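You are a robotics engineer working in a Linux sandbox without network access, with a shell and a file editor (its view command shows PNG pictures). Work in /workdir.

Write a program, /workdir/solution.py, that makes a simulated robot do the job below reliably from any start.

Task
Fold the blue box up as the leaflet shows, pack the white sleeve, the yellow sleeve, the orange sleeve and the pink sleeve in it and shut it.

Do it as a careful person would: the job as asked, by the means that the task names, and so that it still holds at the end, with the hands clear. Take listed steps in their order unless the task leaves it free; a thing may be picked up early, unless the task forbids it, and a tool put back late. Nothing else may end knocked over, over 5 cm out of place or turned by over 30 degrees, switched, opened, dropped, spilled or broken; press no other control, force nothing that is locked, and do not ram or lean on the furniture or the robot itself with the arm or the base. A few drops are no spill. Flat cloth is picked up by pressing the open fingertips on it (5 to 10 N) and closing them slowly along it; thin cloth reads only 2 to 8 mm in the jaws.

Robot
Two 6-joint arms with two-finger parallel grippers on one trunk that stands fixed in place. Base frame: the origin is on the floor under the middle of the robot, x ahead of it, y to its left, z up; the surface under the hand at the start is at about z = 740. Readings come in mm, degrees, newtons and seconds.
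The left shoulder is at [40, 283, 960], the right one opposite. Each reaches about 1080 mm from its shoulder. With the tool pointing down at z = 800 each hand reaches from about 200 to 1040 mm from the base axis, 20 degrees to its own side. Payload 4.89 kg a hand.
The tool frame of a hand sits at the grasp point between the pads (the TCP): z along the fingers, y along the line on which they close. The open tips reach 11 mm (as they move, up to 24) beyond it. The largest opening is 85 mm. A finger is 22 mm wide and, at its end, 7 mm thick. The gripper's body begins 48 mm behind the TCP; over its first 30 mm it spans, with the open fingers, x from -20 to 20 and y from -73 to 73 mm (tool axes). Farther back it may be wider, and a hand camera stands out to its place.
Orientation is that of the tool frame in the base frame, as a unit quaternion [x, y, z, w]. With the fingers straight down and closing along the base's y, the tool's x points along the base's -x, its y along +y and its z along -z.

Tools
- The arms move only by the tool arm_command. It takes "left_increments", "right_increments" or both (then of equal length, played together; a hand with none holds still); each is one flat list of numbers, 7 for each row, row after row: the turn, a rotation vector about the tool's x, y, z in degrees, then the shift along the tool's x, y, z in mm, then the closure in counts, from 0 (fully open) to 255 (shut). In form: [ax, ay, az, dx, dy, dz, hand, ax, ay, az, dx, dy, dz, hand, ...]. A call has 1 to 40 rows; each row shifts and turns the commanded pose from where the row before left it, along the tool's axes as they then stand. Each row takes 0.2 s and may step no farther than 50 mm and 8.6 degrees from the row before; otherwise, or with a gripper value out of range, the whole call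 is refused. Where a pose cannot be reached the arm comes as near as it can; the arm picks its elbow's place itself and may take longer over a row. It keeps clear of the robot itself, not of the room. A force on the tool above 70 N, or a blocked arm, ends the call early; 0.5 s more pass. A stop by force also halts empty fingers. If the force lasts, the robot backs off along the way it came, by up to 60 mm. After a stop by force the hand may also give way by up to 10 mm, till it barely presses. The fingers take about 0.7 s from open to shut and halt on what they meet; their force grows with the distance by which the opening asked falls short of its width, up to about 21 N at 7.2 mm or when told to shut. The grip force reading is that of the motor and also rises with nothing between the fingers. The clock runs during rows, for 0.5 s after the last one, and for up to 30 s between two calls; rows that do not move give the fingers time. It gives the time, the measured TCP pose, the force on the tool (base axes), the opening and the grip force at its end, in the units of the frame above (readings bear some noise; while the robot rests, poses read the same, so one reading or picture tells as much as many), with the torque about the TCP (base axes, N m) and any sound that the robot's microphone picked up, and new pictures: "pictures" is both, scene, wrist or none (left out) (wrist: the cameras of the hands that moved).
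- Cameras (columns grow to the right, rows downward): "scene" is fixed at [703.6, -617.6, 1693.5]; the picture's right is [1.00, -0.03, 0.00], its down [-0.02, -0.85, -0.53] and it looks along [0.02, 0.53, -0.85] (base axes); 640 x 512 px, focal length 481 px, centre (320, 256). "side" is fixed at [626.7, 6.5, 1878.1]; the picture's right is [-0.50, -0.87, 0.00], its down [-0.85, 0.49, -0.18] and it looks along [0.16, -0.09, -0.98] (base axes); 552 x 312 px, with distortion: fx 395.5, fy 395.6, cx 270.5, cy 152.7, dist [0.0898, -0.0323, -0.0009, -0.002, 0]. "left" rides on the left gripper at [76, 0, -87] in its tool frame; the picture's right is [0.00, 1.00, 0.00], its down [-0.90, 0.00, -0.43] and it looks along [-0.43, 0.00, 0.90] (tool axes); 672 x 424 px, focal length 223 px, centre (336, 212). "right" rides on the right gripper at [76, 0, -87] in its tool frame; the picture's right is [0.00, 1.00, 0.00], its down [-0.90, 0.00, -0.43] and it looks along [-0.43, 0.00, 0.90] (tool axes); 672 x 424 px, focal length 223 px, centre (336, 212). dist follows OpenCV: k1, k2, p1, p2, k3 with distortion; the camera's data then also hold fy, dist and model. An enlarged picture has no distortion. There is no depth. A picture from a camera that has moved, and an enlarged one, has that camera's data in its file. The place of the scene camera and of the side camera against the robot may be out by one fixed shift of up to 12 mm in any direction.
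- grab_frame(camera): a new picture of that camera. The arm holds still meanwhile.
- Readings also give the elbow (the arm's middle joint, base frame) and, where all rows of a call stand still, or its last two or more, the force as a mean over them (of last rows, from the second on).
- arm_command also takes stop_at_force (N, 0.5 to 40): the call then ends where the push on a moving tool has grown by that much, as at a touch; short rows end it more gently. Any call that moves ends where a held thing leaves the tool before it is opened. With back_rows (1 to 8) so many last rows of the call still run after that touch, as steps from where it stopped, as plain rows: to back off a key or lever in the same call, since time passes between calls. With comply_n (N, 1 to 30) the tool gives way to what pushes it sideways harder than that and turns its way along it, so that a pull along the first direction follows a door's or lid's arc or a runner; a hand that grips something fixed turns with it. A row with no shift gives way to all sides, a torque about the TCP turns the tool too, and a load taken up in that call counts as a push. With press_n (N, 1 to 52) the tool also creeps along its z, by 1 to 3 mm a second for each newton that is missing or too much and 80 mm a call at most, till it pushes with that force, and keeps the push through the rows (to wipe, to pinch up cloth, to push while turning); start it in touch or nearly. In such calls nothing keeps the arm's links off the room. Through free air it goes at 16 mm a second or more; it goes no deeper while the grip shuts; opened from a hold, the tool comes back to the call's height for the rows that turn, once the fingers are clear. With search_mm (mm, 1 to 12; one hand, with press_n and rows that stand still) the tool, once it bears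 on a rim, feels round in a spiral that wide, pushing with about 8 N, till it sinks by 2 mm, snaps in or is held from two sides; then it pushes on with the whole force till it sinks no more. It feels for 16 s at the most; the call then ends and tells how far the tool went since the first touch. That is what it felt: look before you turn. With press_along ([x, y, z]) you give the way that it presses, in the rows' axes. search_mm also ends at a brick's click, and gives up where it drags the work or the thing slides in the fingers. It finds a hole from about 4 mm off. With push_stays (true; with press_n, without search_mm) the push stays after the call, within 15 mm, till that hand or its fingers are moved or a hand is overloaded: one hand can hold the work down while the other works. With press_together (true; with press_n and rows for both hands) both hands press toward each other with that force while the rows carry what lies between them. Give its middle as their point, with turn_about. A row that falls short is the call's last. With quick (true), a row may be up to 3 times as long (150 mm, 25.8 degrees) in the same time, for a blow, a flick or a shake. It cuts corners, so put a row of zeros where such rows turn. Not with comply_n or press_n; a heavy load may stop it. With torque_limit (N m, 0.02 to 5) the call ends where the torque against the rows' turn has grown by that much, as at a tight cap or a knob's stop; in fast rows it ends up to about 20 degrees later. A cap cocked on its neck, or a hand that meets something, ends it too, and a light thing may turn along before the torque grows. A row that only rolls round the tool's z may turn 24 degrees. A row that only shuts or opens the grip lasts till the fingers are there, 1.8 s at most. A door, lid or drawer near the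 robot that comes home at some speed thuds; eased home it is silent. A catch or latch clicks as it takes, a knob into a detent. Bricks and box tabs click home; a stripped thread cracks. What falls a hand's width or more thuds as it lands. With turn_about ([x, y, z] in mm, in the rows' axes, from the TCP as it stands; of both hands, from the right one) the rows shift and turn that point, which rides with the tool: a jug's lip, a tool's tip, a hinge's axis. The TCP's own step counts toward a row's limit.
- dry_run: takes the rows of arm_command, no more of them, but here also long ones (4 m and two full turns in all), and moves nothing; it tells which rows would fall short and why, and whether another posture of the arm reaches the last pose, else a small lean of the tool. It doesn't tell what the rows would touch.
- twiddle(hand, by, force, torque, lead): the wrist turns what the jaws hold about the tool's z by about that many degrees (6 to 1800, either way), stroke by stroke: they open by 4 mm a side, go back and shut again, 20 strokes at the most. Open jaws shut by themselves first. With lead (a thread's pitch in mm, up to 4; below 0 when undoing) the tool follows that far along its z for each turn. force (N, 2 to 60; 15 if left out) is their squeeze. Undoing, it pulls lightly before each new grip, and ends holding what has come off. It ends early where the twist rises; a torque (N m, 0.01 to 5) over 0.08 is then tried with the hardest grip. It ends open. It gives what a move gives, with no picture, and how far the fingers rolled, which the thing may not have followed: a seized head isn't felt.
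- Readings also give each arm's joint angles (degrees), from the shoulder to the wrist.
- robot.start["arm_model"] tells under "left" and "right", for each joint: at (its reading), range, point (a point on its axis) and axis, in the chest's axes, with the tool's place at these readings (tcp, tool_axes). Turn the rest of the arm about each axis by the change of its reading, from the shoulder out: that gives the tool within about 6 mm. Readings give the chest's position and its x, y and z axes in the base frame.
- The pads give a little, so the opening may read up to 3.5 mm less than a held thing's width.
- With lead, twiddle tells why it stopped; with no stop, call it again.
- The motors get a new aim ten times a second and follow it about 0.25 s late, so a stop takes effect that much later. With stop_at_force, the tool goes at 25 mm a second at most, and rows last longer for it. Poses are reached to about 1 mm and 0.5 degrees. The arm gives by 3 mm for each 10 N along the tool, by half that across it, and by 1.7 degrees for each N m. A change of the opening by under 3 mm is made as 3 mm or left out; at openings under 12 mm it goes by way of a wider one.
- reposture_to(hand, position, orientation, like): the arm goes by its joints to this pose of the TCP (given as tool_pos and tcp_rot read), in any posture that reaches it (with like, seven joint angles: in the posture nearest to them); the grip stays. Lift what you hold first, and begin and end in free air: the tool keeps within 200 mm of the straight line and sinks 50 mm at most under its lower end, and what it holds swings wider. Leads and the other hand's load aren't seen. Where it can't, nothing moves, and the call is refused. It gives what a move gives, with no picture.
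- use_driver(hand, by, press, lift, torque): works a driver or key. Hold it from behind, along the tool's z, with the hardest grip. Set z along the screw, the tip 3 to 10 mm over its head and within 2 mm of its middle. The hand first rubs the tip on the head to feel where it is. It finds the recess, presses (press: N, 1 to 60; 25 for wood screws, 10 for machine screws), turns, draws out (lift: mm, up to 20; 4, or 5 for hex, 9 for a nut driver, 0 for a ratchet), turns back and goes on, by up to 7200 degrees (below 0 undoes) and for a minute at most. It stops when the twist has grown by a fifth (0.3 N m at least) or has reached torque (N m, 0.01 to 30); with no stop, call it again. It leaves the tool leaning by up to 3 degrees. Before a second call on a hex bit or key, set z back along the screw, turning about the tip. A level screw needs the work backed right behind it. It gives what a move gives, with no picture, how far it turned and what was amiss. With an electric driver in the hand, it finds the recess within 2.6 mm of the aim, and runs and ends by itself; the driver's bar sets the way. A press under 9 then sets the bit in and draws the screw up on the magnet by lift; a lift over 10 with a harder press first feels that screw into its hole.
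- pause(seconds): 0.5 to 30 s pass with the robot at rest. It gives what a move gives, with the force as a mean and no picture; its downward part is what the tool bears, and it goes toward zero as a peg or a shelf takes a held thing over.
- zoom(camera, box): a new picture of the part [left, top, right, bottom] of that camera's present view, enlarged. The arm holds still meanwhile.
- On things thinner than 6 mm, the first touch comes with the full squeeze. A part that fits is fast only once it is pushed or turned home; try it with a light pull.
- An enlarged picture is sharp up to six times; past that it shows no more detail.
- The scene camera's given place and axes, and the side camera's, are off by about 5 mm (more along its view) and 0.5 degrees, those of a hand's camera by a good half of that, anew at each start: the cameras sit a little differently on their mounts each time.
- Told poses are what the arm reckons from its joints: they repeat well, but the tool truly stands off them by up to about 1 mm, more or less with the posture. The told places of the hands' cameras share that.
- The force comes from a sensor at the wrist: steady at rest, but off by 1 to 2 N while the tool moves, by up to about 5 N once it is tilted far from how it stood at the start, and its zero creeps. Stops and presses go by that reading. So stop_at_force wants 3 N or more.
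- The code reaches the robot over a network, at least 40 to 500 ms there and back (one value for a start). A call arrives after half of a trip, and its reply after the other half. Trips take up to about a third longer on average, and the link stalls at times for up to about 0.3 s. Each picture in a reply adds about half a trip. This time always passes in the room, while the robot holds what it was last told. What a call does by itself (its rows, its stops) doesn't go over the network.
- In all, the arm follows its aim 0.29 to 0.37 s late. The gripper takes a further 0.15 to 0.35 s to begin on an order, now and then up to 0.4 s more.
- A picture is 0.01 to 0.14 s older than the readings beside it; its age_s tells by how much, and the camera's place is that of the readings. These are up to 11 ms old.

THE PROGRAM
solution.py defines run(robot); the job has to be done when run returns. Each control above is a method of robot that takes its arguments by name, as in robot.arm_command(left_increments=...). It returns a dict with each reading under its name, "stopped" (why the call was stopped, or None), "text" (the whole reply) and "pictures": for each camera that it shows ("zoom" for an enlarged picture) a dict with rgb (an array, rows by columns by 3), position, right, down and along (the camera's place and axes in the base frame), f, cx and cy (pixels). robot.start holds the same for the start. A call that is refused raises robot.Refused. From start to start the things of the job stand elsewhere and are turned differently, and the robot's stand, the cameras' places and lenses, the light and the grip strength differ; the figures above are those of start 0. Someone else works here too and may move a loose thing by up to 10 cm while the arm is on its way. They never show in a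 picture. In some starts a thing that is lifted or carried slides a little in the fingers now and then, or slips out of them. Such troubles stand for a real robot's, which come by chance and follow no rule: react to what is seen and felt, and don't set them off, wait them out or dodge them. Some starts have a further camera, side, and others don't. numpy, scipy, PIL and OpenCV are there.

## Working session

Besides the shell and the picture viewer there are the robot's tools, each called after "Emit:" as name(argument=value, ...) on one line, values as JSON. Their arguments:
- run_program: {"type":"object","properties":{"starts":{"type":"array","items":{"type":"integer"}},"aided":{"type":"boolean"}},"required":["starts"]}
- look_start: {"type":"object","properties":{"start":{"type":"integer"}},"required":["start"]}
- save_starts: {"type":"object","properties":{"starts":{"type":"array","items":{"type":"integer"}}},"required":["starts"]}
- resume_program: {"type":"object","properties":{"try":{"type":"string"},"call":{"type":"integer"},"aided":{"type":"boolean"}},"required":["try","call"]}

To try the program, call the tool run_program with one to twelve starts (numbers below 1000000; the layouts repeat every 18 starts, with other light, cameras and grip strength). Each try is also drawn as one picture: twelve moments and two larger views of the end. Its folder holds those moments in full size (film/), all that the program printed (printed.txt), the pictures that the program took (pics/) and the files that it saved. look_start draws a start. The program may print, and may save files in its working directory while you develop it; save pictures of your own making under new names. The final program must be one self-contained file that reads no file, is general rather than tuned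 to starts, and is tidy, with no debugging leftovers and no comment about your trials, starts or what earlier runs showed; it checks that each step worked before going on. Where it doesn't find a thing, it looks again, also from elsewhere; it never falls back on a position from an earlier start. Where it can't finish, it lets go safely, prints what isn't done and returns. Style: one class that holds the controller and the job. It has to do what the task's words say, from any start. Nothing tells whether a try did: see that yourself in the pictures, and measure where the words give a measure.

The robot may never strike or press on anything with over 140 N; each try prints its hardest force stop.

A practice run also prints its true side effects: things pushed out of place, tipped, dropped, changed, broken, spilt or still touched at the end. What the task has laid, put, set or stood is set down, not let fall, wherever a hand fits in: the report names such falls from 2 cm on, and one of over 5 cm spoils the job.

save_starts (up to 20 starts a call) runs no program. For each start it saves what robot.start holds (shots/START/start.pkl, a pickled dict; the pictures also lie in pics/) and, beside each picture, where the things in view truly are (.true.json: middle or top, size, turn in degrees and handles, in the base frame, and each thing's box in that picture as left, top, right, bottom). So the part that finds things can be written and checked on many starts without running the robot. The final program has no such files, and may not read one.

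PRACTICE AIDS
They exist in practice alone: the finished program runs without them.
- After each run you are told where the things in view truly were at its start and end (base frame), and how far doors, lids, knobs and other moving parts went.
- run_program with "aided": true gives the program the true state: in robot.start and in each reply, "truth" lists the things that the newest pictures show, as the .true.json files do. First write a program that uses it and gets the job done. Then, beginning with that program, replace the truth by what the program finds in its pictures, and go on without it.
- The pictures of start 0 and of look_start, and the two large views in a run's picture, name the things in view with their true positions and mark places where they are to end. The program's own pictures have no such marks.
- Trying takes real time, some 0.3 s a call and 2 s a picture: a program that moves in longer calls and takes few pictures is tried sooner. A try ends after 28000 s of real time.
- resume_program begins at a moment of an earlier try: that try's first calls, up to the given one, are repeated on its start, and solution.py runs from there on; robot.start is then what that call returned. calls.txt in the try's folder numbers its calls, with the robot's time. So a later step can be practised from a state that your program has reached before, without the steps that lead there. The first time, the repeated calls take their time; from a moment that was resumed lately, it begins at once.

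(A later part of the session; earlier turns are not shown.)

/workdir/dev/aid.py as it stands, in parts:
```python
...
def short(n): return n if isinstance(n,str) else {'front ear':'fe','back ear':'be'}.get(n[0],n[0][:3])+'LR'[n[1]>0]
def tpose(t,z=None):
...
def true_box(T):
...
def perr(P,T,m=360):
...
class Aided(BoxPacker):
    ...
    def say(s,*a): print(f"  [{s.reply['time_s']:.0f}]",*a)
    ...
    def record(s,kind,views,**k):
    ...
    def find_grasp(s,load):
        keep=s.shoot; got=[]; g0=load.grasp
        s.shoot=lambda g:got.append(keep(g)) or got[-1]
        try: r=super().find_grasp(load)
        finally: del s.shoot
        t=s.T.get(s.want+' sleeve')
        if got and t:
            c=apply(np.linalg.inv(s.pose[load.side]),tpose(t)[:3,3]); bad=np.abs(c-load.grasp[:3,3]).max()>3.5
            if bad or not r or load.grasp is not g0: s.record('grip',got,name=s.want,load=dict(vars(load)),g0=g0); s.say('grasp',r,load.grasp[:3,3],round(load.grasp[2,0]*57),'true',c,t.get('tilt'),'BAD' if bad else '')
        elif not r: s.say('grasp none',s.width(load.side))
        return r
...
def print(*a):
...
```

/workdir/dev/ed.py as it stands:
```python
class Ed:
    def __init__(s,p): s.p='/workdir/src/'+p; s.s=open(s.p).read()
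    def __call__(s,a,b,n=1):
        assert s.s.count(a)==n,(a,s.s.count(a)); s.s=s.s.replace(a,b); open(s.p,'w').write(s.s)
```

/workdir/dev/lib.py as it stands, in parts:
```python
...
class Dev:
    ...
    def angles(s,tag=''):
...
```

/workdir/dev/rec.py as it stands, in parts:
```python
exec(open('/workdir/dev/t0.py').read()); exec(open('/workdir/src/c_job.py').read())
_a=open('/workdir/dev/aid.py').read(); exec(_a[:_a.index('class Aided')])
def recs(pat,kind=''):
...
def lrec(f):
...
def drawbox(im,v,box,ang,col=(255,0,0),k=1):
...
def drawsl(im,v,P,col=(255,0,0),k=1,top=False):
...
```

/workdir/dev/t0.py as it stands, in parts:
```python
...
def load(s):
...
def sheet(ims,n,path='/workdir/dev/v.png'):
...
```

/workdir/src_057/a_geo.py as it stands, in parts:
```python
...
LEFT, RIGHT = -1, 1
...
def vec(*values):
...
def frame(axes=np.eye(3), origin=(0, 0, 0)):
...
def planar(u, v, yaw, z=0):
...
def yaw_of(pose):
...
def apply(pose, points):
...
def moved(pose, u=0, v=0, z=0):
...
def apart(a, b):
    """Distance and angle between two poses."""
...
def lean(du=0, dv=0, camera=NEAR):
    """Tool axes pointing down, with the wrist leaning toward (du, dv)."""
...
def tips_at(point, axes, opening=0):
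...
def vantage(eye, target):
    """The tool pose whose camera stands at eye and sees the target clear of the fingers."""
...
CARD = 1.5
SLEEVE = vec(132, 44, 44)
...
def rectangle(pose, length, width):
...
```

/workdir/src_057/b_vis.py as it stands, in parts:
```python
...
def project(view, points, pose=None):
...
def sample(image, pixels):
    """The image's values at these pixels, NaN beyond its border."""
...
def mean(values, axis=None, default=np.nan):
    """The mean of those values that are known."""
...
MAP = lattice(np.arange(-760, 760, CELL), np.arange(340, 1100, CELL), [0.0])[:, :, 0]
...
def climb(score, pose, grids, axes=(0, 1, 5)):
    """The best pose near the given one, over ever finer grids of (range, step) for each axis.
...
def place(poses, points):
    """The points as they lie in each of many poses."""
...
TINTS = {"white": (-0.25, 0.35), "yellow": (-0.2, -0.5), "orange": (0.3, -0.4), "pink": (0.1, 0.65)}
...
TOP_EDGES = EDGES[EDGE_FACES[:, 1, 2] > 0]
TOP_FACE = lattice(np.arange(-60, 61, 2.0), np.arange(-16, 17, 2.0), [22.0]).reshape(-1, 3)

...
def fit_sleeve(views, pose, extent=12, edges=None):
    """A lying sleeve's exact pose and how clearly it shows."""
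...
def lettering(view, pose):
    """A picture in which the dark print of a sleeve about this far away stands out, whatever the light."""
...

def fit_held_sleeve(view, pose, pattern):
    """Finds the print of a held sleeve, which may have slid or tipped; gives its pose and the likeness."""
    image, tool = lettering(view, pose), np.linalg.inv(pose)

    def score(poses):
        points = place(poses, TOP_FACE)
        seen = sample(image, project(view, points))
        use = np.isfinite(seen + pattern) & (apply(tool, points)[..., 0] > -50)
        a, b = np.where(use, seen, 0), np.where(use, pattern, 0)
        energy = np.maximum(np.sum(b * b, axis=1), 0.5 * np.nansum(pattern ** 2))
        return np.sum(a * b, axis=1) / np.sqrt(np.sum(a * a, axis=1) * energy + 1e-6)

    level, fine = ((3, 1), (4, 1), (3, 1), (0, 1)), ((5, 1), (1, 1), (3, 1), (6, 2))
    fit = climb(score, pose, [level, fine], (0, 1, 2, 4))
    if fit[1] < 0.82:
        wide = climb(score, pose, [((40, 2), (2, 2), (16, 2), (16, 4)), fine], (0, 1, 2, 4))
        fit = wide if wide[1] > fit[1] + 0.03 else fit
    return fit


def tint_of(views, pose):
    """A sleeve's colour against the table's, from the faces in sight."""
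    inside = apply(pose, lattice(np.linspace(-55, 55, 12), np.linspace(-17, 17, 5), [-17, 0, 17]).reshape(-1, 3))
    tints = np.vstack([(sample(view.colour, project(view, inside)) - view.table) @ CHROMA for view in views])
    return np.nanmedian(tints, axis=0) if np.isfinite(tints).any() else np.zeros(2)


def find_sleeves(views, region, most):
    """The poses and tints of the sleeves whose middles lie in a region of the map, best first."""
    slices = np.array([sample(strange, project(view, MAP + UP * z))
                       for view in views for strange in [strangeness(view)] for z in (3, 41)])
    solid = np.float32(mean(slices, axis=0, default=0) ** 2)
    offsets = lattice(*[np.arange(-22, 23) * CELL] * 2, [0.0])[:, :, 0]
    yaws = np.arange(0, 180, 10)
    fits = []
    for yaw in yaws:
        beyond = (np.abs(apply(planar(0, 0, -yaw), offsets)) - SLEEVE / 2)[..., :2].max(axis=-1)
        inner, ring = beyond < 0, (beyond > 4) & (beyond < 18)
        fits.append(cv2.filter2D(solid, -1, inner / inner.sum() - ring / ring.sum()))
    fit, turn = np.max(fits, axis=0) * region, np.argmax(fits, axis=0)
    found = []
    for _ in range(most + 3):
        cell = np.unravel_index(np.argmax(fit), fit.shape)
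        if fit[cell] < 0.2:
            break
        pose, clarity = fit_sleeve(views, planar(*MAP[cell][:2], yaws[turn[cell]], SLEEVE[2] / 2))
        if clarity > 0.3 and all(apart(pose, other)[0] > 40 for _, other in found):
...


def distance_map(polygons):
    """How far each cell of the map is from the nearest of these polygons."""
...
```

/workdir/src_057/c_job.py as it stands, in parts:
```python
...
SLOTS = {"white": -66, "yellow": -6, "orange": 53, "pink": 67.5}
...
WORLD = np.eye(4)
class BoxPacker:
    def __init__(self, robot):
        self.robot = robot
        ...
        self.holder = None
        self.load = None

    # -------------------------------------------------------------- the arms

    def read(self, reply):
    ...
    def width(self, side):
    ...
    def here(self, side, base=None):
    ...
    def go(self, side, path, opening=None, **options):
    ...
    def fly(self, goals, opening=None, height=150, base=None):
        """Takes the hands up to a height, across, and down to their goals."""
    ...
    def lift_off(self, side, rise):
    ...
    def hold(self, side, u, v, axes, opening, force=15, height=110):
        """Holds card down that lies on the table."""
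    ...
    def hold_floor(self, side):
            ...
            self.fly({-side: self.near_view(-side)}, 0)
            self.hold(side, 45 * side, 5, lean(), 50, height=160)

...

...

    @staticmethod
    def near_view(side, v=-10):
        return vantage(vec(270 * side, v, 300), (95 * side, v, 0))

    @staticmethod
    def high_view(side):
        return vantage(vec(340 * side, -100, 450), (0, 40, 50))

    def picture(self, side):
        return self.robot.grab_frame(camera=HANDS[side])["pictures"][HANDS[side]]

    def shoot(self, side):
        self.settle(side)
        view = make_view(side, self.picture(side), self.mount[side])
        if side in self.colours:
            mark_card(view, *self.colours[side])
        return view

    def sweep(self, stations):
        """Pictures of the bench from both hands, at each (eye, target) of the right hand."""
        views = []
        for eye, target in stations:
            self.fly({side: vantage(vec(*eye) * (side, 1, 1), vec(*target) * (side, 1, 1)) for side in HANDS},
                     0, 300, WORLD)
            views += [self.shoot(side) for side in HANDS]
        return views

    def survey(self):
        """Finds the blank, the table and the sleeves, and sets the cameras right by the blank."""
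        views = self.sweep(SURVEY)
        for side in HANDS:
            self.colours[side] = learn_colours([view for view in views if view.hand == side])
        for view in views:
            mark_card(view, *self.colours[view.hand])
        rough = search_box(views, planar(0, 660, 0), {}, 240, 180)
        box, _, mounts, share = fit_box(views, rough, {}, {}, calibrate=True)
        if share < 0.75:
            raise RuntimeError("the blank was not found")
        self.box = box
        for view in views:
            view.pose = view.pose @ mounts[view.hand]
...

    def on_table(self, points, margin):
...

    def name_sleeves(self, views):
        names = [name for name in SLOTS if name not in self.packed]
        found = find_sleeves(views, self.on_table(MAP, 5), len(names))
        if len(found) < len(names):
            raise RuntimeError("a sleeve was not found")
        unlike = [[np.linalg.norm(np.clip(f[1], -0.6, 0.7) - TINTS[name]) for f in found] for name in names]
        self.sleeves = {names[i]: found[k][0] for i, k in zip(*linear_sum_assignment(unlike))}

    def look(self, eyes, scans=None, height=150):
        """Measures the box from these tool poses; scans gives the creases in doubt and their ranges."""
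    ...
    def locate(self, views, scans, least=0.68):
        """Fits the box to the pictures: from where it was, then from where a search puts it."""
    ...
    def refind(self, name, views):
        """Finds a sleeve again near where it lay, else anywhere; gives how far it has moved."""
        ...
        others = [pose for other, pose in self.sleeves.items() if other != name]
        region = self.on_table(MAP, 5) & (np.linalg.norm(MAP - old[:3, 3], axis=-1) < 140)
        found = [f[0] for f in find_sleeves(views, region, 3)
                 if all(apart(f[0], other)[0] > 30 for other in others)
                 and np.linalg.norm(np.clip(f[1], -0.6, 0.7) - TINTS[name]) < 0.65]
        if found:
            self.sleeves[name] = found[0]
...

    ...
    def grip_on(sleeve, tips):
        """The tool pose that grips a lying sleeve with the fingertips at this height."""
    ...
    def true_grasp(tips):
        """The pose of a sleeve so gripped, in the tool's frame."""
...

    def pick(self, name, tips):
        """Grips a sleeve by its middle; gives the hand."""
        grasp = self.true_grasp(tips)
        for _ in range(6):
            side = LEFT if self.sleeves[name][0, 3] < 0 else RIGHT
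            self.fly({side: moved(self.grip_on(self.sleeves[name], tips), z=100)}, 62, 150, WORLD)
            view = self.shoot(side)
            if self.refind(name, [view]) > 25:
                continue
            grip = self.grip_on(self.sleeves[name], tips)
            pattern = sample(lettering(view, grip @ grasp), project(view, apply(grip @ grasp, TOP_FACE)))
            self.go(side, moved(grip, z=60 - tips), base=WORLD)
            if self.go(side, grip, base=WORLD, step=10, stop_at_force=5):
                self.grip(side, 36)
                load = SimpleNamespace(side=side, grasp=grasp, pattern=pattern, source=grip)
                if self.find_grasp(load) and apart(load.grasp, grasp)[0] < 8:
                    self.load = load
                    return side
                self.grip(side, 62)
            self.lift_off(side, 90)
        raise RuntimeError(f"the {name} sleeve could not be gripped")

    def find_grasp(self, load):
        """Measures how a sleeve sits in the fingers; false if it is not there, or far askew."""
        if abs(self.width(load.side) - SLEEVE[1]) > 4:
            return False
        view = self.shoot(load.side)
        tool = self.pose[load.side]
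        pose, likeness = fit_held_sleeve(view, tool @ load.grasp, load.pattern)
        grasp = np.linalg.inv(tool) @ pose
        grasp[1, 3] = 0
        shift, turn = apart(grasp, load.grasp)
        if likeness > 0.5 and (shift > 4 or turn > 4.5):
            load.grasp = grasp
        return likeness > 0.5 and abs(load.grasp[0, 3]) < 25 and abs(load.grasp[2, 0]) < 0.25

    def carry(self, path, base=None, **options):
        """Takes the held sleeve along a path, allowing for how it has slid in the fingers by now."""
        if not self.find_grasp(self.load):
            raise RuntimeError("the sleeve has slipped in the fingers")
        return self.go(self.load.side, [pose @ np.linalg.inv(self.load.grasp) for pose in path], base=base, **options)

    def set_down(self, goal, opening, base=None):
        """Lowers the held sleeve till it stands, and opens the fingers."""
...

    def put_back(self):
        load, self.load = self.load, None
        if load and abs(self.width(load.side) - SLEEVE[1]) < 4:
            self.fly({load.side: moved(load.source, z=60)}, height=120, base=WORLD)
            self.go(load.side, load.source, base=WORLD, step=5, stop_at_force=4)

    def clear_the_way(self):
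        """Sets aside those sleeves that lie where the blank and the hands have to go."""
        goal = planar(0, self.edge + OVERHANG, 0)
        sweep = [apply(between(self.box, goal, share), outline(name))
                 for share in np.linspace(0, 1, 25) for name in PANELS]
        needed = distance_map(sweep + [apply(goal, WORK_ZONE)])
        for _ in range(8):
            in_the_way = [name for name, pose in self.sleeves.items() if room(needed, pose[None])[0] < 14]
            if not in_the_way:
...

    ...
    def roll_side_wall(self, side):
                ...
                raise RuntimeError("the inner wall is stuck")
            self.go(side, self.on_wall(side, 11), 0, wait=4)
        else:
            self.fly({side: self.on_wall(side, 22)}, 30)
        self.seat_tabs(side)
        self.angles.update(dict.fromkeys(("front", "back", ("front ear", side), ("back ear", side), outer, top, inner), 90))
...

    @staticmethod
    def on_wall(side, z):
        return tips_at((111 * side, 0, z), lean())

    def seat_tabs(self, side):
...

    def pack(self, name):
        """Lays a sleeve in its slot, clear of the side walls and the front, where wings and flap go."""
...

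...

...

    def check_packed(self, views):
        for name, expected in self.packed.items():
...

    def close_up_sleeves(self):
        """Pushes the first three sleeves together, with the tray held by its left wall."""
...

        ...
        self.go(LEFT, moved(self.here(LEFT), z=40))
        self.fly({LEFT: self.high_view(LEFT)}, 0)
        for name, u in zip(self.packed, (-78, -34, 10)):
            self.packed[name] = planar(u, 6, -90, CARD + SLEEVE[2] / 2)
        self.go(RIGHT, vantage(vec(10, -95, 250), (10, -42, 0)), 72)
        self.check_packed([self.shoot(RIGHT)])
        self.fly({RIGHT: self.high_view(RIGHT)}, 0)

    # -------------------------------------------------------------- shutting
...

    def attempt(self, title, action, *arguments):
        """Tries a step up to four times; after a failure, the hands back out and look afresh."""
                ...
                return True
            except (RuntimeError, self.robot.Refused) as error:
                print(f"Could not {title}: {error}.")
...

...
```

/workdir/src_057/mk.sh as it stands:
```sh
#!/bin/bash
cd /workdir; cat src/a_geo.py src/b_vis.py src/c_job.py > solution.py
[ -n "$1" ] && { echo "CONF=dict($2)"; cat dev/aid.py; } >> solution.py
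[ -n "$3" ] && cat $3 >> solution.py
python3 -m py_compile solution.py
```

```bash
cd /workdir && python3 - <<'EOF'
exec(open('/workdir/dev/ed.py').read()); rep=Ed('c_job.py')
rep('''            self.go(side, self.on_wall(side, 11), 0, wait=4)
        else:
            self.fly({side: self.on_wall(side, 22)}, 30)
''','''        else:
            self.fly({side: self.on_wall(side, 16)}, 36)
        self.close_wall(side)
''')
rep('''    def on_wall(side, z):
        return tips_at((111 * side, 0, z), lean())
''','''    def on_wall(side, z, slant=0):
        return tips_at((111 * side, 0, z), lean(slant * side))

    def close_wall(self, side):
        """Squeezes the inner wall against the outer one; rocking the fingers eases its tabs over the floor."""
        self.go(side, self.on_wall(side, 11), 0, wait=4)
        for slant in (0.1, 0.14, 0.18):
            if self.width(side) > 8:
                self.go(side, [self.on_wall(side, 13, slant), self.on_wall(side, 13)], turn=2, wait=1)
''')
EOF
cat > dev/t35.py <<'EOF'
exec(open('/workdir/dev/rec.py').read())
np.set_printoptions(precision=2)
D=[]
for f in recs('053,057','grip'):
    R=lrec(f); v=R['V'][0]; t=R['T'][R['name']+' sleeve']; c=apply(np.linalg.inv(v.tool),tpose(t)[:3,3])
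    if abs(R['g0'][2,0])>0.03 or t.get('tilt',0)>1: continue
    D.append((R['f'],v,R['load']['pattern'],R['g0'],c))
pickle.dump([(a,SimpleNamespace(**{k:x for k,x in vars(v).items() if k in('red','pose','f','centre','tool')}),p,g,c) for a,v,p,g,c in D],open('/workdir/dev/grips.pkl','wb'))
print(len(D))
for name,v,pattern,g0,c in D[::3]:
    pose=v.tool@frame(np.diag([1.,-1,-1]),(0,0,c[2])); image,tool=lettering(v,pose),np.linalg.inv(pose)
    def score(poses):
        points = place(poses, TOP_FACE); seen = sample(image, project(v, points))
        use = np.isfinite(seen + pattern) & (apply(tool, points)[..., 0] > -50)
        a, b = np.where(use, seen, 0), np.where(use, pattern, 0)
        energy = np.maximum(np.sum(b * b, axis=1), 0.5 * np.nansum(pattern ** 2))
        return np.sum(a * b, axis=1) / np.sqrt(np.sum(a * a, axis=1) * energy + 1e-6)
    out=[]
    for dz in (-8,-4,0,4,8,12):
        p,s=climb(score,pose@frame(origin=(0,0,-dz)),[((14,1),(3,1),(3,1))],(0,1,5)); out.append((round(float(s),2),round(float((np.linalg.inv(v.tool)@p)[0,3]))))
    print(name[4:24],c.round(),out)
EOF
python3 dev/t35.py
```

```text
35
start20/01_003_grip [-3.  0. 14.] [(0.42, 12), (0.74, 5), (0.91, 0), (0.78, -4), (0.67, -9), (0.55, -12)]
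start24/13_030_grip [-1. -0. 20.] [(0.43, 10), (0.75, 5), (0.93, 1), (0.82, -3), (0.71, -7), (0.6, -11)]
start25/01_003_grip [-1. -0. 17.] [(0.46, 8), (0.74, 3), (0.9, -1), (0.78, -6), (0.66, -10), (0.56, -14)]
start28/01_003_grip [-2.  1. 14.] [(0.35, 12), (0.7, 4), (0.94, 0), (0.76, -4), (0.63, -9), (0.56, -12)]
start29/01_003_grip [-2. -0. 15.] [(0.26, 9), (0.39, 5), (0.63, 1), (0.73, -3), (0.66, -7), (0.56, -10)]
start33/15_035_grip [-4.  0. 20.] [(0.46, 4), (0.73, 2), (0.9, 0), (0.79, -2), (0.55, -4), (0.41, -5)]
start34/01_011_grip [-4.  0. 14.] [(0.36, 10), (0.62, 4), (0.91, 0), (0.81, -5), (0.68, -9), (0.58, -13)]
start35/01_003_grip [-2. -0. 14.] [(0.4, 11), (0.78, 5), (0.93, 0), (0.79, -4), (0.67, -8), (0.56, -12)]
start36/14_039_grip [-2. -1. 19.] [(0.38, 10), (0.73, 4), (0.93, 0), (0.83, -4), (0.68, -7), (0.59, -11)]
start40/15_035_grip [-1.  0. 20.] [(0.5, 10), (0.76, 5), (0.89, 1), (0.82, -4), (0.72, -8), (0.61, -11)]
start41/14_033_grip [-2.  1. 20.] [(0.44, 12), (0.66, 5), (0.9, 1), (0.81, -3), (0.66, -7), (0.57, -11)]
start41/15_041_grip [-4.  0. 21.] [(0.46, 4), (0.76, 2), (0.9, 0), (0.77, -2), (0.55, -4), (0.41, -5)]
```

```bash
cd /workdir && cat > dev/t36.py <<'EOF'
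exec(open('/workdir/dev/rec.py').read())
ims=[]
F=recs('057_start29','')[:6]; print([f.split('/')[-1] for f in F])
for f in F[1:3]+recs('057_start34','grip')[:1]+recs('057_start29','grip')[3:4]:
    R=lrec(f); v=R['V'][0]; t=R['T'][R['name']+' sleeve']; print(R['name'],t['centre'],t['yaw'],t.get('tilt'))
    ims.append(drawsl(v.rgb.copy(),v,tpose(t),top=True))
sheet(ims,2)
EOF
python3 dev/t36.py
```

```text
['rec_00_001_sweep.pkl', 'rec_01_002_refind.pkl', 'rec_01_003_grip.pkl', 'rec_01_004_grip.pkl', 'rec_01_005_grip.pkl', 'rec_01_006_grip.pkl']
yellow [546.0, 318.0, 762.0] 101.0 0
yellow [547.0, 318.0, 762.0] 101.0 0
white [509.0, 377.0, 762.0] 119.0 0
yellow [537.0, 396.0, 792.0] 180.0 6
```

View /workdir/dev/v.png

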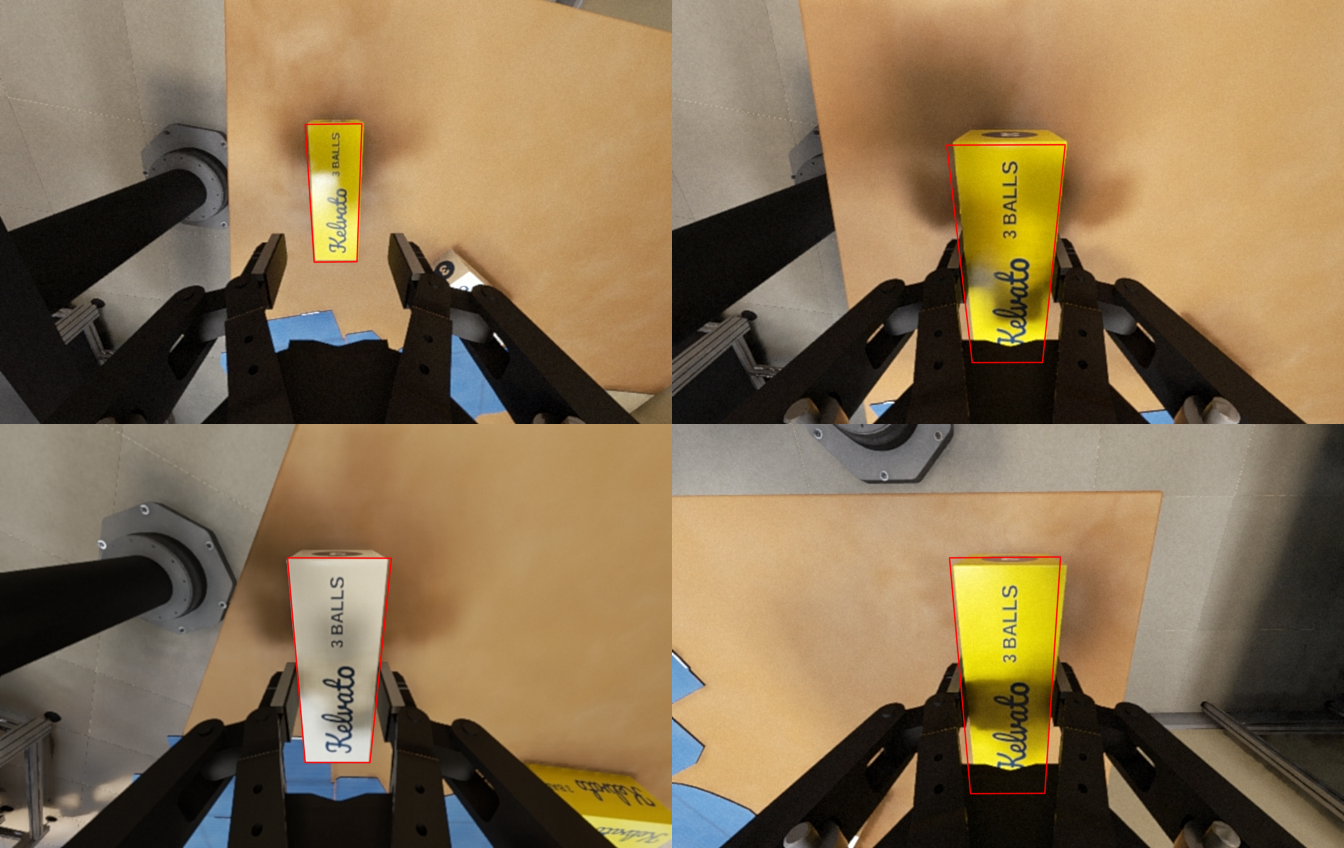

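```bash
cd /workdir && python3 - <<'EOF'
exec(open('/workdir/dev/ed.py').read()); rep=Ed('b_vis.py')
a=rep.s[rep.s.index('def fit_held_sleeve'):rep.s.index('def tint_of')]
rep(a,'''def print_on(view, pose):
    return sample(lettering(view, pose), project(view, apply(pose, TOP_FACE)))


def print_score(view, pose, pattern):
    """A score for poses near this one: how like the pattern the print on the sleeve's top looks."""
    image = lettering(view, pose)

    def score(poses):
        seen = sample(image, project(view, place(poses, TOP_FACE)))
        use = np.isfinite(seen + pattern)
        a, b = np.where(use, seen, 0), np.where(use, pattern, 0)
        energy = np.maximum(np.sum(b * b, axis=1), 0.5 * np.nansum(pattern ** 2))
        return np.sum(a * b, axis=1) / np.sqrt(np.sum(a * a, axis=1) * energy + 1e-6)
    return score


def fit_held_sleeve(view, pose, pattern):
    """Finds the print of a held sleeve, which may have slid or tipped; gives its pose and the likeness."""
    score = print_score(view, pose, pattern)
    level = climb(score, pose, [((8, 2), (2, 2), (28, 2)), ((2, 0.5), (2, 0.5), (2, 0.5))], (0, 1, 2))
    if level[1] > 0.8:
        return level
    tipped = climb(score, pose, [((40, 2), (2, 2), (24, 2), (16, 4)), ((4, 1), (1, 1), (3, 1), (4, 1))], (0, 1, 2, 4))
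    return tipped if tipped[1] > level[1] + 0.08 else level


''')
rep("np.arange(-60, 61, 2.0)","np.arange(-42, 61, 2.0)")
rep=Ed('c_job.py')
a=rep.s[rep.s.index('    def pick('):rep.s.index('    def carry(')]
rep(a,'''    def pick(self, name, tips):
        """Grips a sleeve by its middle; gives the hand."""
        for _ in range(6):
            side = LEFT if self.sleeves[name][0, 3] < 0 else RIGHT
            self.fly({side: moved(self.grip_on(self.sleeves[name], tips), z=100)}, 62, 150, WORLD)
            view = self.shoot(side)
            if self.refind(name, [view]) > 25:
                continue
            grip, grasp = self.grip_on(self.sleeves[name], tips), self.true_grasp(tips)
            self.go(side, moved(grip, z=60 - tips), base=WORLD)
            if self.go(side, grip, base=WORLD, step=10, stop_at_force=5):
                self.grip(side, 36)
                if self.take_up(side, grasp, print_on(view, grip @ grasp)):
                    return side
                self.grip(side, 62)
            self.lift_off(side, 90)
        raise RuntimeError(f"the {name} sleeve could not be gripped")

    def take_up(self, side, grasp, pattern):
        """Checks that the sleeve seen from above is in the fingers, and notes how its print looks there."""
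        if abs(self.width(side) - SLEEVE[1]) > 4:
            return False
        view = self.shoot(side)
        tool = self.pose[side]
        pose, likeness = climb(print_score(view, tool @ grasp, pattern), tool @ grasp, [((12, 1), (3, 1), (3, 1))])
        grasp[0, 3] = apply(np.linalg.inv(tool), pose[:3, 3])[0]
        if likeness > 0.45 and abs(grasp[0, 3]) < 10:
            self.load = SimpleNamespace(side=side, grasp=grasp, pattern=print_on(view, tool @ grasp),
                                        source=tool @ grasp)
        return self.load is not None

    def find_grasp(self, load):
        """Measures how a sleeve sits in the fingers by now; false if it is not there, or far askew."""
        if abs(self.width(load.side) - SLEEVE[1]) > 4:
            return False
        view = self.shoot(load.side)
        tool = self.pose[load.side]
        pose, likeness = fit_held_sleeve(view, tool @ load.grasp, load.pattern)
        if likeness > 0.5:
            load.grasp = np.linalg.inv(tool) @ pose
            load.grasp[1, 3] = 0
        return likeness > 0.5 and abs(load.grasp[0, 3]) < 25 and abs(load.grasp[2, 0]) < 0.25

''')
rep('''            self.fly({load.side: moved(load.source, z=60)}, height=120, base=WORLD)
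            self.go(load.side, load.source, base=WORLD, step=5, stop_at_force=4)
''','''            goal = load.source @ np.linalg.inv(load.grasp)
            self.fly({load.side: moved(goal, z=40)}, height=130, base=WORLD)
            self.go(load.side, goal, base=WORLD, step=5, stop_at_force=4)
''')
s=open('/workdir/dev/aid.py').read()
s=s.replace("if bad or not r or load.grasp is not g0: s.record('grip',got,name=s.want,load=dict(vars(load)),g0=g0); s.say(","s.record('grip',got,name=s.want,load=dict(vars(load)),g0=g0)\n            if bad or not r or apart(load.grasp,g0)[0]>2 or apart(load.grasp,g0)[1]>0.5: s.say(")
open('/workdir/dev/aid.py','w').write(s)
EOF
cat > dev/t37.py <<'EOF'
exec(open('/workdir/dev/rec.py').read())
import time
np.set_printoptions(precision=2)
for run,first,rest in (('057_start29',0,(1,2,3)),('057_start36',0,(1,2,3))):
    F=recs(run,'grip'); R=lrec(F[first]); v=R['V'][0]; g=BoxPacker.true_grasp(14); pat=print_on(v,v.tool@g)
    for k in rest:
        R=lrec(F[k]); v=R['V'][0]; t0=time.time(); p,l=fit_held_sleeve(v,v.tool@g@frame(origin=(2,0,-15)),pat); print(R['f'],l,(np.linalg.inv(v.tool)@p)[:3,3],g[:3,3],time.time()-t0)
ims=[]
for f in recs('057_start39','locate')[-7:-6]:
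    R=lrec(f); B,ang=true_box(R['T']); j=BoxPacker.__new__(BoxPacker); j.box=R['box']; j.angles=dict(R['angles']); j.locked=True; j.locate(R['V'],R['scans']); print(R['f'],perr(j.box,B),{short(n):(round(j.angles.get(n,0)),x) for n,x in ang.items()},j.angles['lid'])
    for v in R['V']:
        im=cv2.resize(v.rgb,None,fx=4,fy=4,interpolation=cv2.INTER_CUBIC); im=np.uint8(255*(im/255.)**0.6); drawbox(im,v,j.box,j.angles,k=4); c=(project(v,apply(B,(0,20,90)))*4).astype(int)
        ims.append(im[c[1]-330:c[1]+300,c[0]-335:c[0]+335])
sheet(ims,2)
EOF
python3 dev/t37.py
```

```text
057_start29/01_004_grip 0.98276764 [-0.5   0.   14.14] [ 0.    0.   14.14] 0.23999404907226562
057_start29/01_005_grip 0.91973484 [-0.5   0.   13.64] [ 0.    0.   14.14] 0.20885872840881348
057_start29/01_006_grip 0.9112146 [-0.5  -0.   13.64] [ 0.    0.   14.14] 0.20143556594848633
057_start36/01_006_grip 0.98250407 [ 0.5   0.5  13.64] [ 0.    0.   14.14] 0.20438241958618164
057_start36/01_007_grip 0.94188374 [ 0.    0.   13.64] [ 0.    0.   14.14] 0.20776891708374023
057_start36/01_008_grip 0.93861336 [ 0.    0.   13.64] [ 0.    0.   14.14] 0.20254802703857422
057_start39/17_038_locate [1.74 2.53 0.5 ] {'winL': (0, 0.1), 'topL': (90, 87.8), 'topR': (90, 87.4), 'winR': (0, 1.1), 'outR': (90, 89.6), 'innR': (90, 92.0), 'feR': (90, 89.7), 'flap': (0, -0.0), 'beR': (90, 89.7), 'outL': (90, 89.6)} -11.8167477719796
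```

View /workdir/dev/v.png

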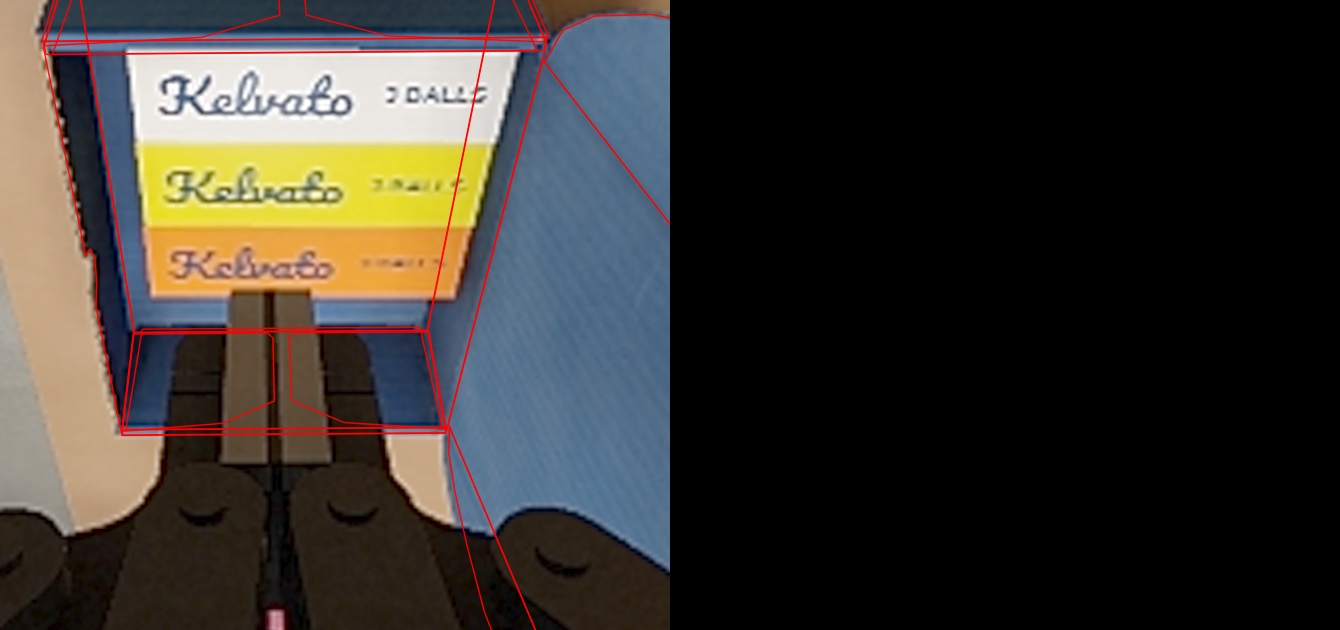

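```bash
cd /workdir && sed -i 's/\[-7:-6\]/[-6:-5]/; s/^for run,first.*/for run,first,rest in ():/' dev/t37.py && python3 dev/t37.py
```

```text
057_start39/18_040_locate [0.38 4.98 0.06] {'winR': (0, 1.1), 'winL': (0, 0.1), 'flap': (0, -0.0), 'topL': (90, 87.8), 'topR': (90, 87.4), 'lid': (-12, -11.1), 'feL': (90, 89.7), 'outL': (90, 89.6), 'feR': (90, 89.7), 'innL': (90, 91.5)} -12.421700516584353
```

View /workdir/dev/v.png

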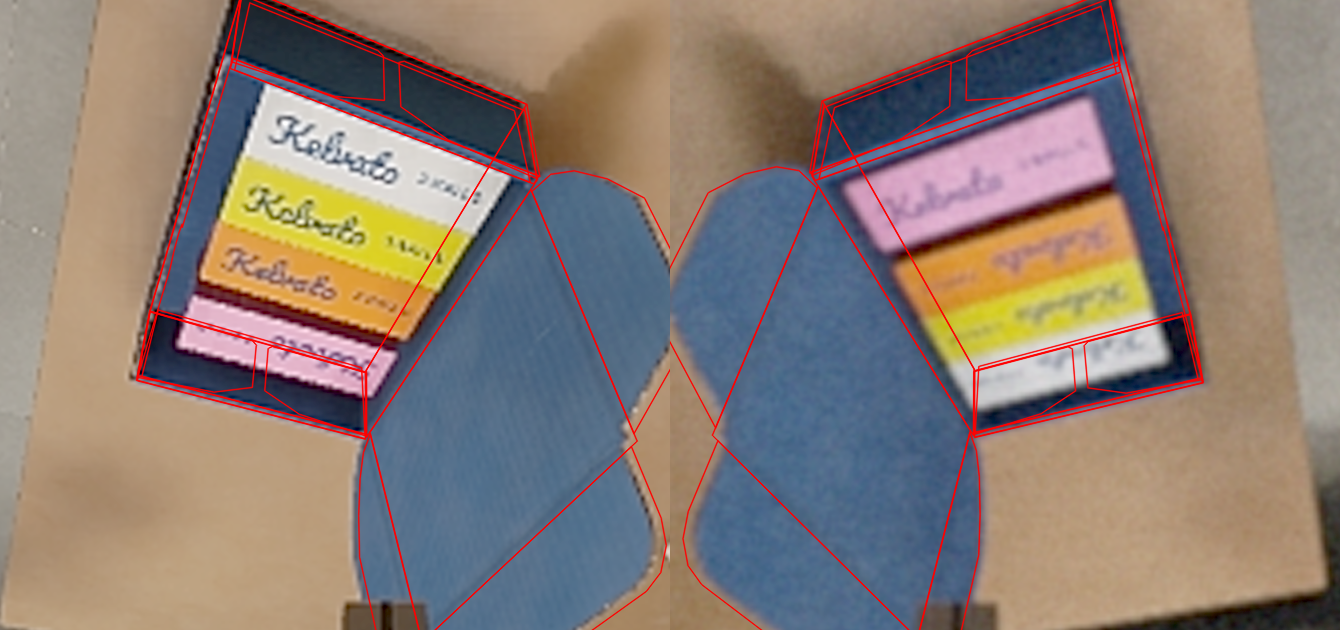

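```bash
cd /workdir && python3 - <<'EOF'
exec(open('/workdir/dev/ed.py').read()); rep=Ed('c_job.py')
a=rep.s[rep.s.index('    def pack('):rep.s.index('    def close_up_sleeves(')]
rep(a,'''    @staticmethod
    def over(u, v=6, bottom=CARD):
        """A sleeve's pose in the box, or over it."""
        return planar(u, v, -90, bottom + SLEEVE[2] / 2)

    def pack(self, name):
        """Gets a sleeve into its slot, where it may already lie if it slipped out of the fingers."""
        slot = self.over(SLOTS[name])
        if apart(self.sleeves[name], self.box @ slot)[0] > 60 or not self.peek(RIGHT, {name: slot}):
            side = self.lay_in(name)
            if not self.peek(side, {name: slot}):
                raise RuntimeError(f"the {name} sleeve does not lie in its slot")
        del self.sleeves[name]

    def lay_in(self, name):
        """Lays a sleeve clear of the side walls and the front, where wings and flap go; gives the hand."""
        u = SLOTS[name]
        side = self.pick(name, 26 if len(self.packed) == len(SLOTS) - 1 else 20)
        self.go(side, moved(self.here(side), z=85), step=25)
        self.carry([self.over(290 * side, -15, 85)], step=25)
        self.look({-side: self.near_view(-side)})
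        self.carry([self.over(250 * side, -5, 80), self.over(u, -3, 80)], step=25)
        for _ in range(3):
            if self.carry([self.over(u, -2, 74), self.over(u, 0, 62), self.over(u, 2, 25), self.over(u, 5, 10)],
                          step=8, stop_at_force=5):
                self.set_down(self.over(u), 48)
                self.go(side, moved(self.here(side), z=55), step=15)
                return side
            self.lift_off(side, 15)
        raise RuntimeError(f"the {name} sleeve met something on its way down")

    def peek(self, side, expected):
        """Looks into the box; if these sleeves lie as expected, they count as packed."""
        u = np.mean([pose[0, 3] for pose in expected.values()])
        self.fly({-side: self.high_view(-side)})
        self.fly({side: vantage(vec(u, -95, 250), (u, -42, 0))}, 72, 100)
        view = self.shoot(side)
        self.fly({side: self.high_view(side)}, 0)
        fits = {name: fit_sleeve([view], self.box @ pose, 9, TOP_EDGES) for name, pose in expected.items()}
        if any(clarity < 0.3 or not has_tint(name, tint_of([view], pose)) for name, (pose, clarity) in fits.items()):
            return False
        self.packed.update({name: np.linalg.inv(self.box) @ pose for name, (pose, _) in fits.items()})
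        return True

''')
rep('''        self.fly({LEFT: self.high_view(LEFT)}, 0)
        for name, u in zip(self.packed, (-78, -34, 10)):
            self.packed[name] = planar(u, 6, -90, CARD + SLEEVE[2] / 2)
        self.go(RIGHT, vantage(vec(10, -95, 250), (10, -42, 0)), 72)
        self.check_packed([self.shoot(RIGHT)])
        self.fly({RIGHT: self.high_view(RIGHT)}, 0)
''','''        self.fly({LEFT: self.high_view(LEFT)}, 0)
        if not self.peek(RIGHT, {name: self.over(u) for name, u in zip(self.packed, (-78, -34, 10))}):
            raise RuntimeError("the sleeves do not lie side by side")
''')
rep('''            self.hold(side, 45 * side, 5, lean(), 50, height=160)''','''            self.hold(side, 45 * side, 5, lean(), 36 if self.locked else 50, height=160)''')
rep('''        names = [name for name in SLOTS if name not in self.packed]
        found = find_sleeves(views, self.on_table(MAP, 5), len(names))
        if len(found) < len(names):
            raise RuntimeError("a sleeve was not found")
        unlike = [[np.linalg.norm(np.clip(f[1], -0.6, 0.7) - TINTS[name]) for f in found] for name in names]
''','''        names = [name for name in SLOTS if name not in self.packed]
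        found = find_sleeves(views, self.free_of(self.box @ pose for pose in self.packed.values()), len(names))
        if len(found) < len(names):
            raise RuntimeError("a sleeve was not found")
        unlike = [[tint_error(name, tint) for _, tint in found] for name in names]
''')
rep('''    def name_sleeves(self''','''    def free_of(self, sleeves):
        """The part of the map that is on the table and not at one of these sleeves."""
        taken = distance_map([rectangle(pose, *SLEEVE[:2]) for pose in sleeves]) < 10
        return self.on_table(MAP, 5) & ~taken

    def name_sleeves(self''')
rep('''        region = self.on_table(MAP, 5) & (np.linalg.norm(MAP - old[:3, 3], axis=-1) < 140)
        found = [f[0] for f in find_sleeves(views, region, 3)
                 if all(apart(f[0], other)[0] > 30 for other in others)
                 and np.linalg.norm(np.clip(f[1], -0.6, 0.7) - TINTS[name]) < 0.65]
''','''        others += [self.box @ pose for pose in self.packed.values()]
        region = self.free_of(others) & (np.linalg.norm(MAP - old[:3, 3], axis=-1) < 140)
        found = [pose for pose, tint in find_sleeves(views, region, 3)
                 if tint_error(name, tint) < 0.65 and all(apart(pose, other)[0] > 30 for other in others)]
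''')
rep("not has_tint(name, tint_of([view], pose))","tint_error(name, tint_of([view], pose)) > 0.65")
rep("if self.take_up(side, grasp,","if self.take_up(side, name, grasp,")
rep("def take_up(self, side, grasp, pattern):","def take_up(self, side, name, grasp, pattern):")
rep('''SimpleNamespace(side=side, grasp=grasp, pattern=print_on(view, tool @ grasp),
                                        source=tool @ grasp)''','''SimpleNamespace(side=side, name=name, grasp=grasp, pattern=print_on(view, tool @ grasp))''')
rep('''        self.load = None
        self.grip(side, opening, wait=2)
''','''        self.sleeves[self.load.name] = self.pose[side] @ self.load.grasp
        self.load = None
        self.grip(side, opening, wait=2)
''')
a=rep.s[rep.s.index('    def put_back('):rep.s.index('    def clear_the_way(')]
rep(a,'''    def put_back(self):
        """Returns a carried sleeve to where it lay; if it has slipped out, notes where it fell."""
        load, self.load = self.load, None
        if load is None:
            return
        if abs(self.width(load.side) - SLEEVE[1]) < 4:
            grip = self.grip_on(self.sleeves[load.name], 0)
            goal = grip @ self.true_grasp(0) @ np.linalg.inv(load.grasp)
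            self.fly({load.side: moved(goal, z=40)}, height=130, base=WORLD)
            self.go(load.side, goal, base=WORLD, step=5, stop_at_force=4)
        fallen = self.pose[load.side] @ load.grasp
        self.sleeves[load.name] = planar(*fallen[:2, 3], yaw_of(fallen), SLEEVE[2] / 2)

''')
rep("except (RuntimeError, self.robot.Refused) as error","except (RuntimeError, ValueError, self.robot.Refused) as error")
rep=Ed('b_vis.py')
rep('''def find_sleeves(views''','''def tint_error(name, tint):
    return np.linalg.norm(np.clip(tint, -0.6, 0.7) - TINTS[name])


def find_sleeves(views''')
s=open('/workdir/dev/aid.py').read()
a=s[s.index("    def check_packed"):s.index("    def attempt")]
s=s.replace(a,'''    def peek(s,side,expected):
        keep=s.shoot; got=[]
        s.shoot=lambda g:got.append(keep(g)) or got[-1]
        try: r=super().peek(side,expected)
        finally: del s.shoot
        s.record('peek',got,expected=expected); B,_=true_box(s.T)
        s.say('packed' if r else 'PEEK FAIL',*[x for n,P in s.packed.items() for x in (n[0],perr(P,planar(0,0,90),180)[[1,0,2]].round()*(-1,1,1),perr(np.linalg.inv(B)@tpose(s.T[n+' sleeve']),planar(0,0,90),180)[[1,0,2]].round()*(-1,1,1) if B is not None and n+' sleeve' in s.T else '')])
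        return r
''')
open('/workdir/dev/aid.py','w').write(s)
EOF
cat > dev/t38.py <<'EOF'
exec(open('/workdir/dev/rec.py').read())
np.set_printoptions(precision=2)
S={n:[] for n in SLOTS}; E=[]
for f in recs('053,057','packed'):
    R=lrec(f); V=R['V']; n=list(R['packed'])[-1]
    for n in (R['packed'] if R['stage']==16 else [n]):
        p,c=fit_sleeve(V,R['box']@R['packed'][n],9,TOP_EDGES); S[n].append((c,tint_error(n,tint_of(V,p))))
    if R['stage'] in (13,14):
        m=list(SLOTS)[R['stage']-12]; p,c=fit_sleeve(V,R['box']@BoxPacker.over(SLOTS[m]),9,TOP_EDGES); E.append((c,tint_error(m,tint_of(V,p))))
for n in S: a=np.array(S[n]); print(n,'clarity min',a[:,0].min().round(2),'tint max',np.sort(a[:,1])[-4:])
E=np.array(E); print('empty: clarity max',E[:,0].max(),'tint min',E[:,1].min())
EOF
python3 dev/t38.py; dev/callat.sh 057_start35 10; src/mk.sh aid "fix=0,last=10,trace=1,at=(10,)"
```

```text
white clarity min 0.46 tint max [0.08 0.1  0.11 0.11]
yellow clarity min 0.54 tint max [0.14 0.15 0.15 0.16]
orange clarity min 0.54 tint max [0.33 0.33 0.33 0.35]
pink clarity min 0.47 tint max [0.24 0.25 0.26 0.27]
empty: clarity max 0.3165789944281942 tint min 1.208486309300118
t=395.1
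192:192 395.1 s pause
193:193 395.2 s grab_frame
```

Emit:
resume_program(try="057_start35", call=193, aided=true)

```text
start 35: the program ran to its end; ended at 486 s after 75 calls; force stops 0; side effects: dozen box right front ear is still touched; dozen box right back ear is still touched; picture: runs/060_start35/film.png
truly, at the start (base frame, mm): blue box middle [698.0, -57.0, 741.0], turned -80.0 degrees; white sleeve middle [622.0, 271.0, 762.0], turned 19.0 degrees; blue box inside top [702.0, -56.0, 742.0], turned -80.0 degrees; yellow sleeve middle [764.0, 364.0, 762.0], turned 99.0 degrees; orange sleeve middle [682.0, -330.0, 762.0], turned 178.0 degrees; pink sleeve middle [665.0, -453.0, 762.0], turned 40.0 degrees; blue box right inner wall middle [735.0, -264.0, 741.0], turned to 0.0 degrees (shut 90.0, open 0.0); blue box right wall top middle [729.0, -232.0, 741.0], turned to 0.0 degrees (shut 90.0, open 0.0); blue box left inner wall middle [661.0, 151.0, 741.0], turned to 0.0 degrees (shut 90.0, open 0.0); blue box right front ear middle [617.0, -220.0, 741.0], turned to -0.0 degrees (shut 90.0, open 0.0); blue box left wall top middle [667.0, 118.0, 741.0], turned to 0.0 degrees (shut 90.0, open 0.0); blue box right outer wall middle [723.0, -199.0, 741.0], turned to 0.0 degrees (shut 90.0, open 0.0); blue box left outer wall middle [672.0, 85.0, 741.0], turned to 0.0 degrees (shut 90.0, open 0.0); blue box left back ear middle [778.0, 106.0, 741.0], turned to 0.0 degrees (shut 90.0, open 0.0); blue box left front ear middle [566.0, 68.0, 741.0], turned to -0.0 degrees (shut 90.0, open 0.0); blue box right back ear middle [830.0, -182.0, 741.0], turned to 0.0 degrees (shut 90.0, open 0.0)
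truly, at the end (base frame, mm): blue box middle [572.0, -2.0, 741.0], turned -89.0 degrees; white sleeve middle [626.0, 436.0, 762.0], turned -60.0 degrees; blue box inside top [576.0, -2.0, 742.0], turned -89.0 degrees; yellow sleeve middle [764.0, 364.0, 762.0], turned 99.0 degrees; orange sleeve middle [803.0, -397.0, 762.0], turned 120.0 degrees; pink sleeve middle [665.0, -453.0, 762.0], turned 40.0 degrees; blue box left wall top middle [570.0, 108.0, 803.0], turned to 89.2 degrees (shut 90.0, open 0.0); blue box right front ear middle [529.0, -101.0, 770.0], turned to 112.5 degrees (shut 90.0, open 0.0); blue box right back ear middle [619.0, -98.0, 770.0], turned to 114.5 degrees (shut 90.0, open 0.0); blue box right outer wall middle [575.0, -141.0, 760.0], turned to 36.6 degrees (shut 90.0, open 0.0); blue box left inner wall middle [570.0, 106.0, 772.0], turned to 90.5 degrees (shut 90.0, open 0.0); blue box left outer wall middle [570.0, 111.0, 772.0], turned to 90.2 degrees (shut 90.0, open 0.0); blue box right inner wall middle [575.0, -168.0, 813.0], turned to 1.2 degrees (shut 90.0, open 0.0); blue box right wall top middle [575.0, -166.0, 780.0], turned to 47.6 degrees (shut 90.0, open 0.0); blue box left front ear middle [528.0, 108.0, 770.0], turned to 89.8 degrees (shut 90.0, open 0.0); blue box left back ear middle [612.0, 109.0, 770.0], turned to 89.8 degrees (shut 90.0, open 0.0)
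truly, parts that move: blue box right inner wall turns from 90 (shut) to 0 (open) degrees: 0 at the start, 0 to 6.8 on the way, 1.2 at the end; blue box right wall top turns from 90 (shut) to 0 (open) degrees: 0 at the start, -0.2 to 94.3 on the way, 47.6 at the end; blue box left inner wall turns from 90 (shut) to 0 (open) degrees: 0 at the start, -0.6 to 105.5 on the way, 90.5 at the end; blue box right front ear turns from 90 (shut) to 0 (open) degrees: -0 at the start, -8.3 to 156.9 on the way, 112.5 at the end; blue box left wall top turns from 90 (shut) to 0 (open) degrees: 0 at the start, -0.3 to 102 on the way, 89.2 at the end; blue box right outer wall turns from 90 (shut) to 0 (open) degrees: 0 at the start, 0 to 88.9 on the way, 36.6 at the end; blue box left outer wall turns from 90 (shut) to 0 (open) degrees: 0 at the start, 0 to 90.2 on the way, 90.2 at the end; blue box left back ear turns from 90 (shut) to 0 (open) degrees: 0 at the start, -6.5 to 159.1 on the way, 89.8 at the end
  [484] lift_off:735 l feR 112 beR 114 out 37 inn 1 top 48 feL 90 beL 90 | d [-1.3 -0.3 -0.2] tip [-109.4   -0.5   78.9] w 0.0 F [-1.  0. -0.] H [ 1.  1. 14.]
```

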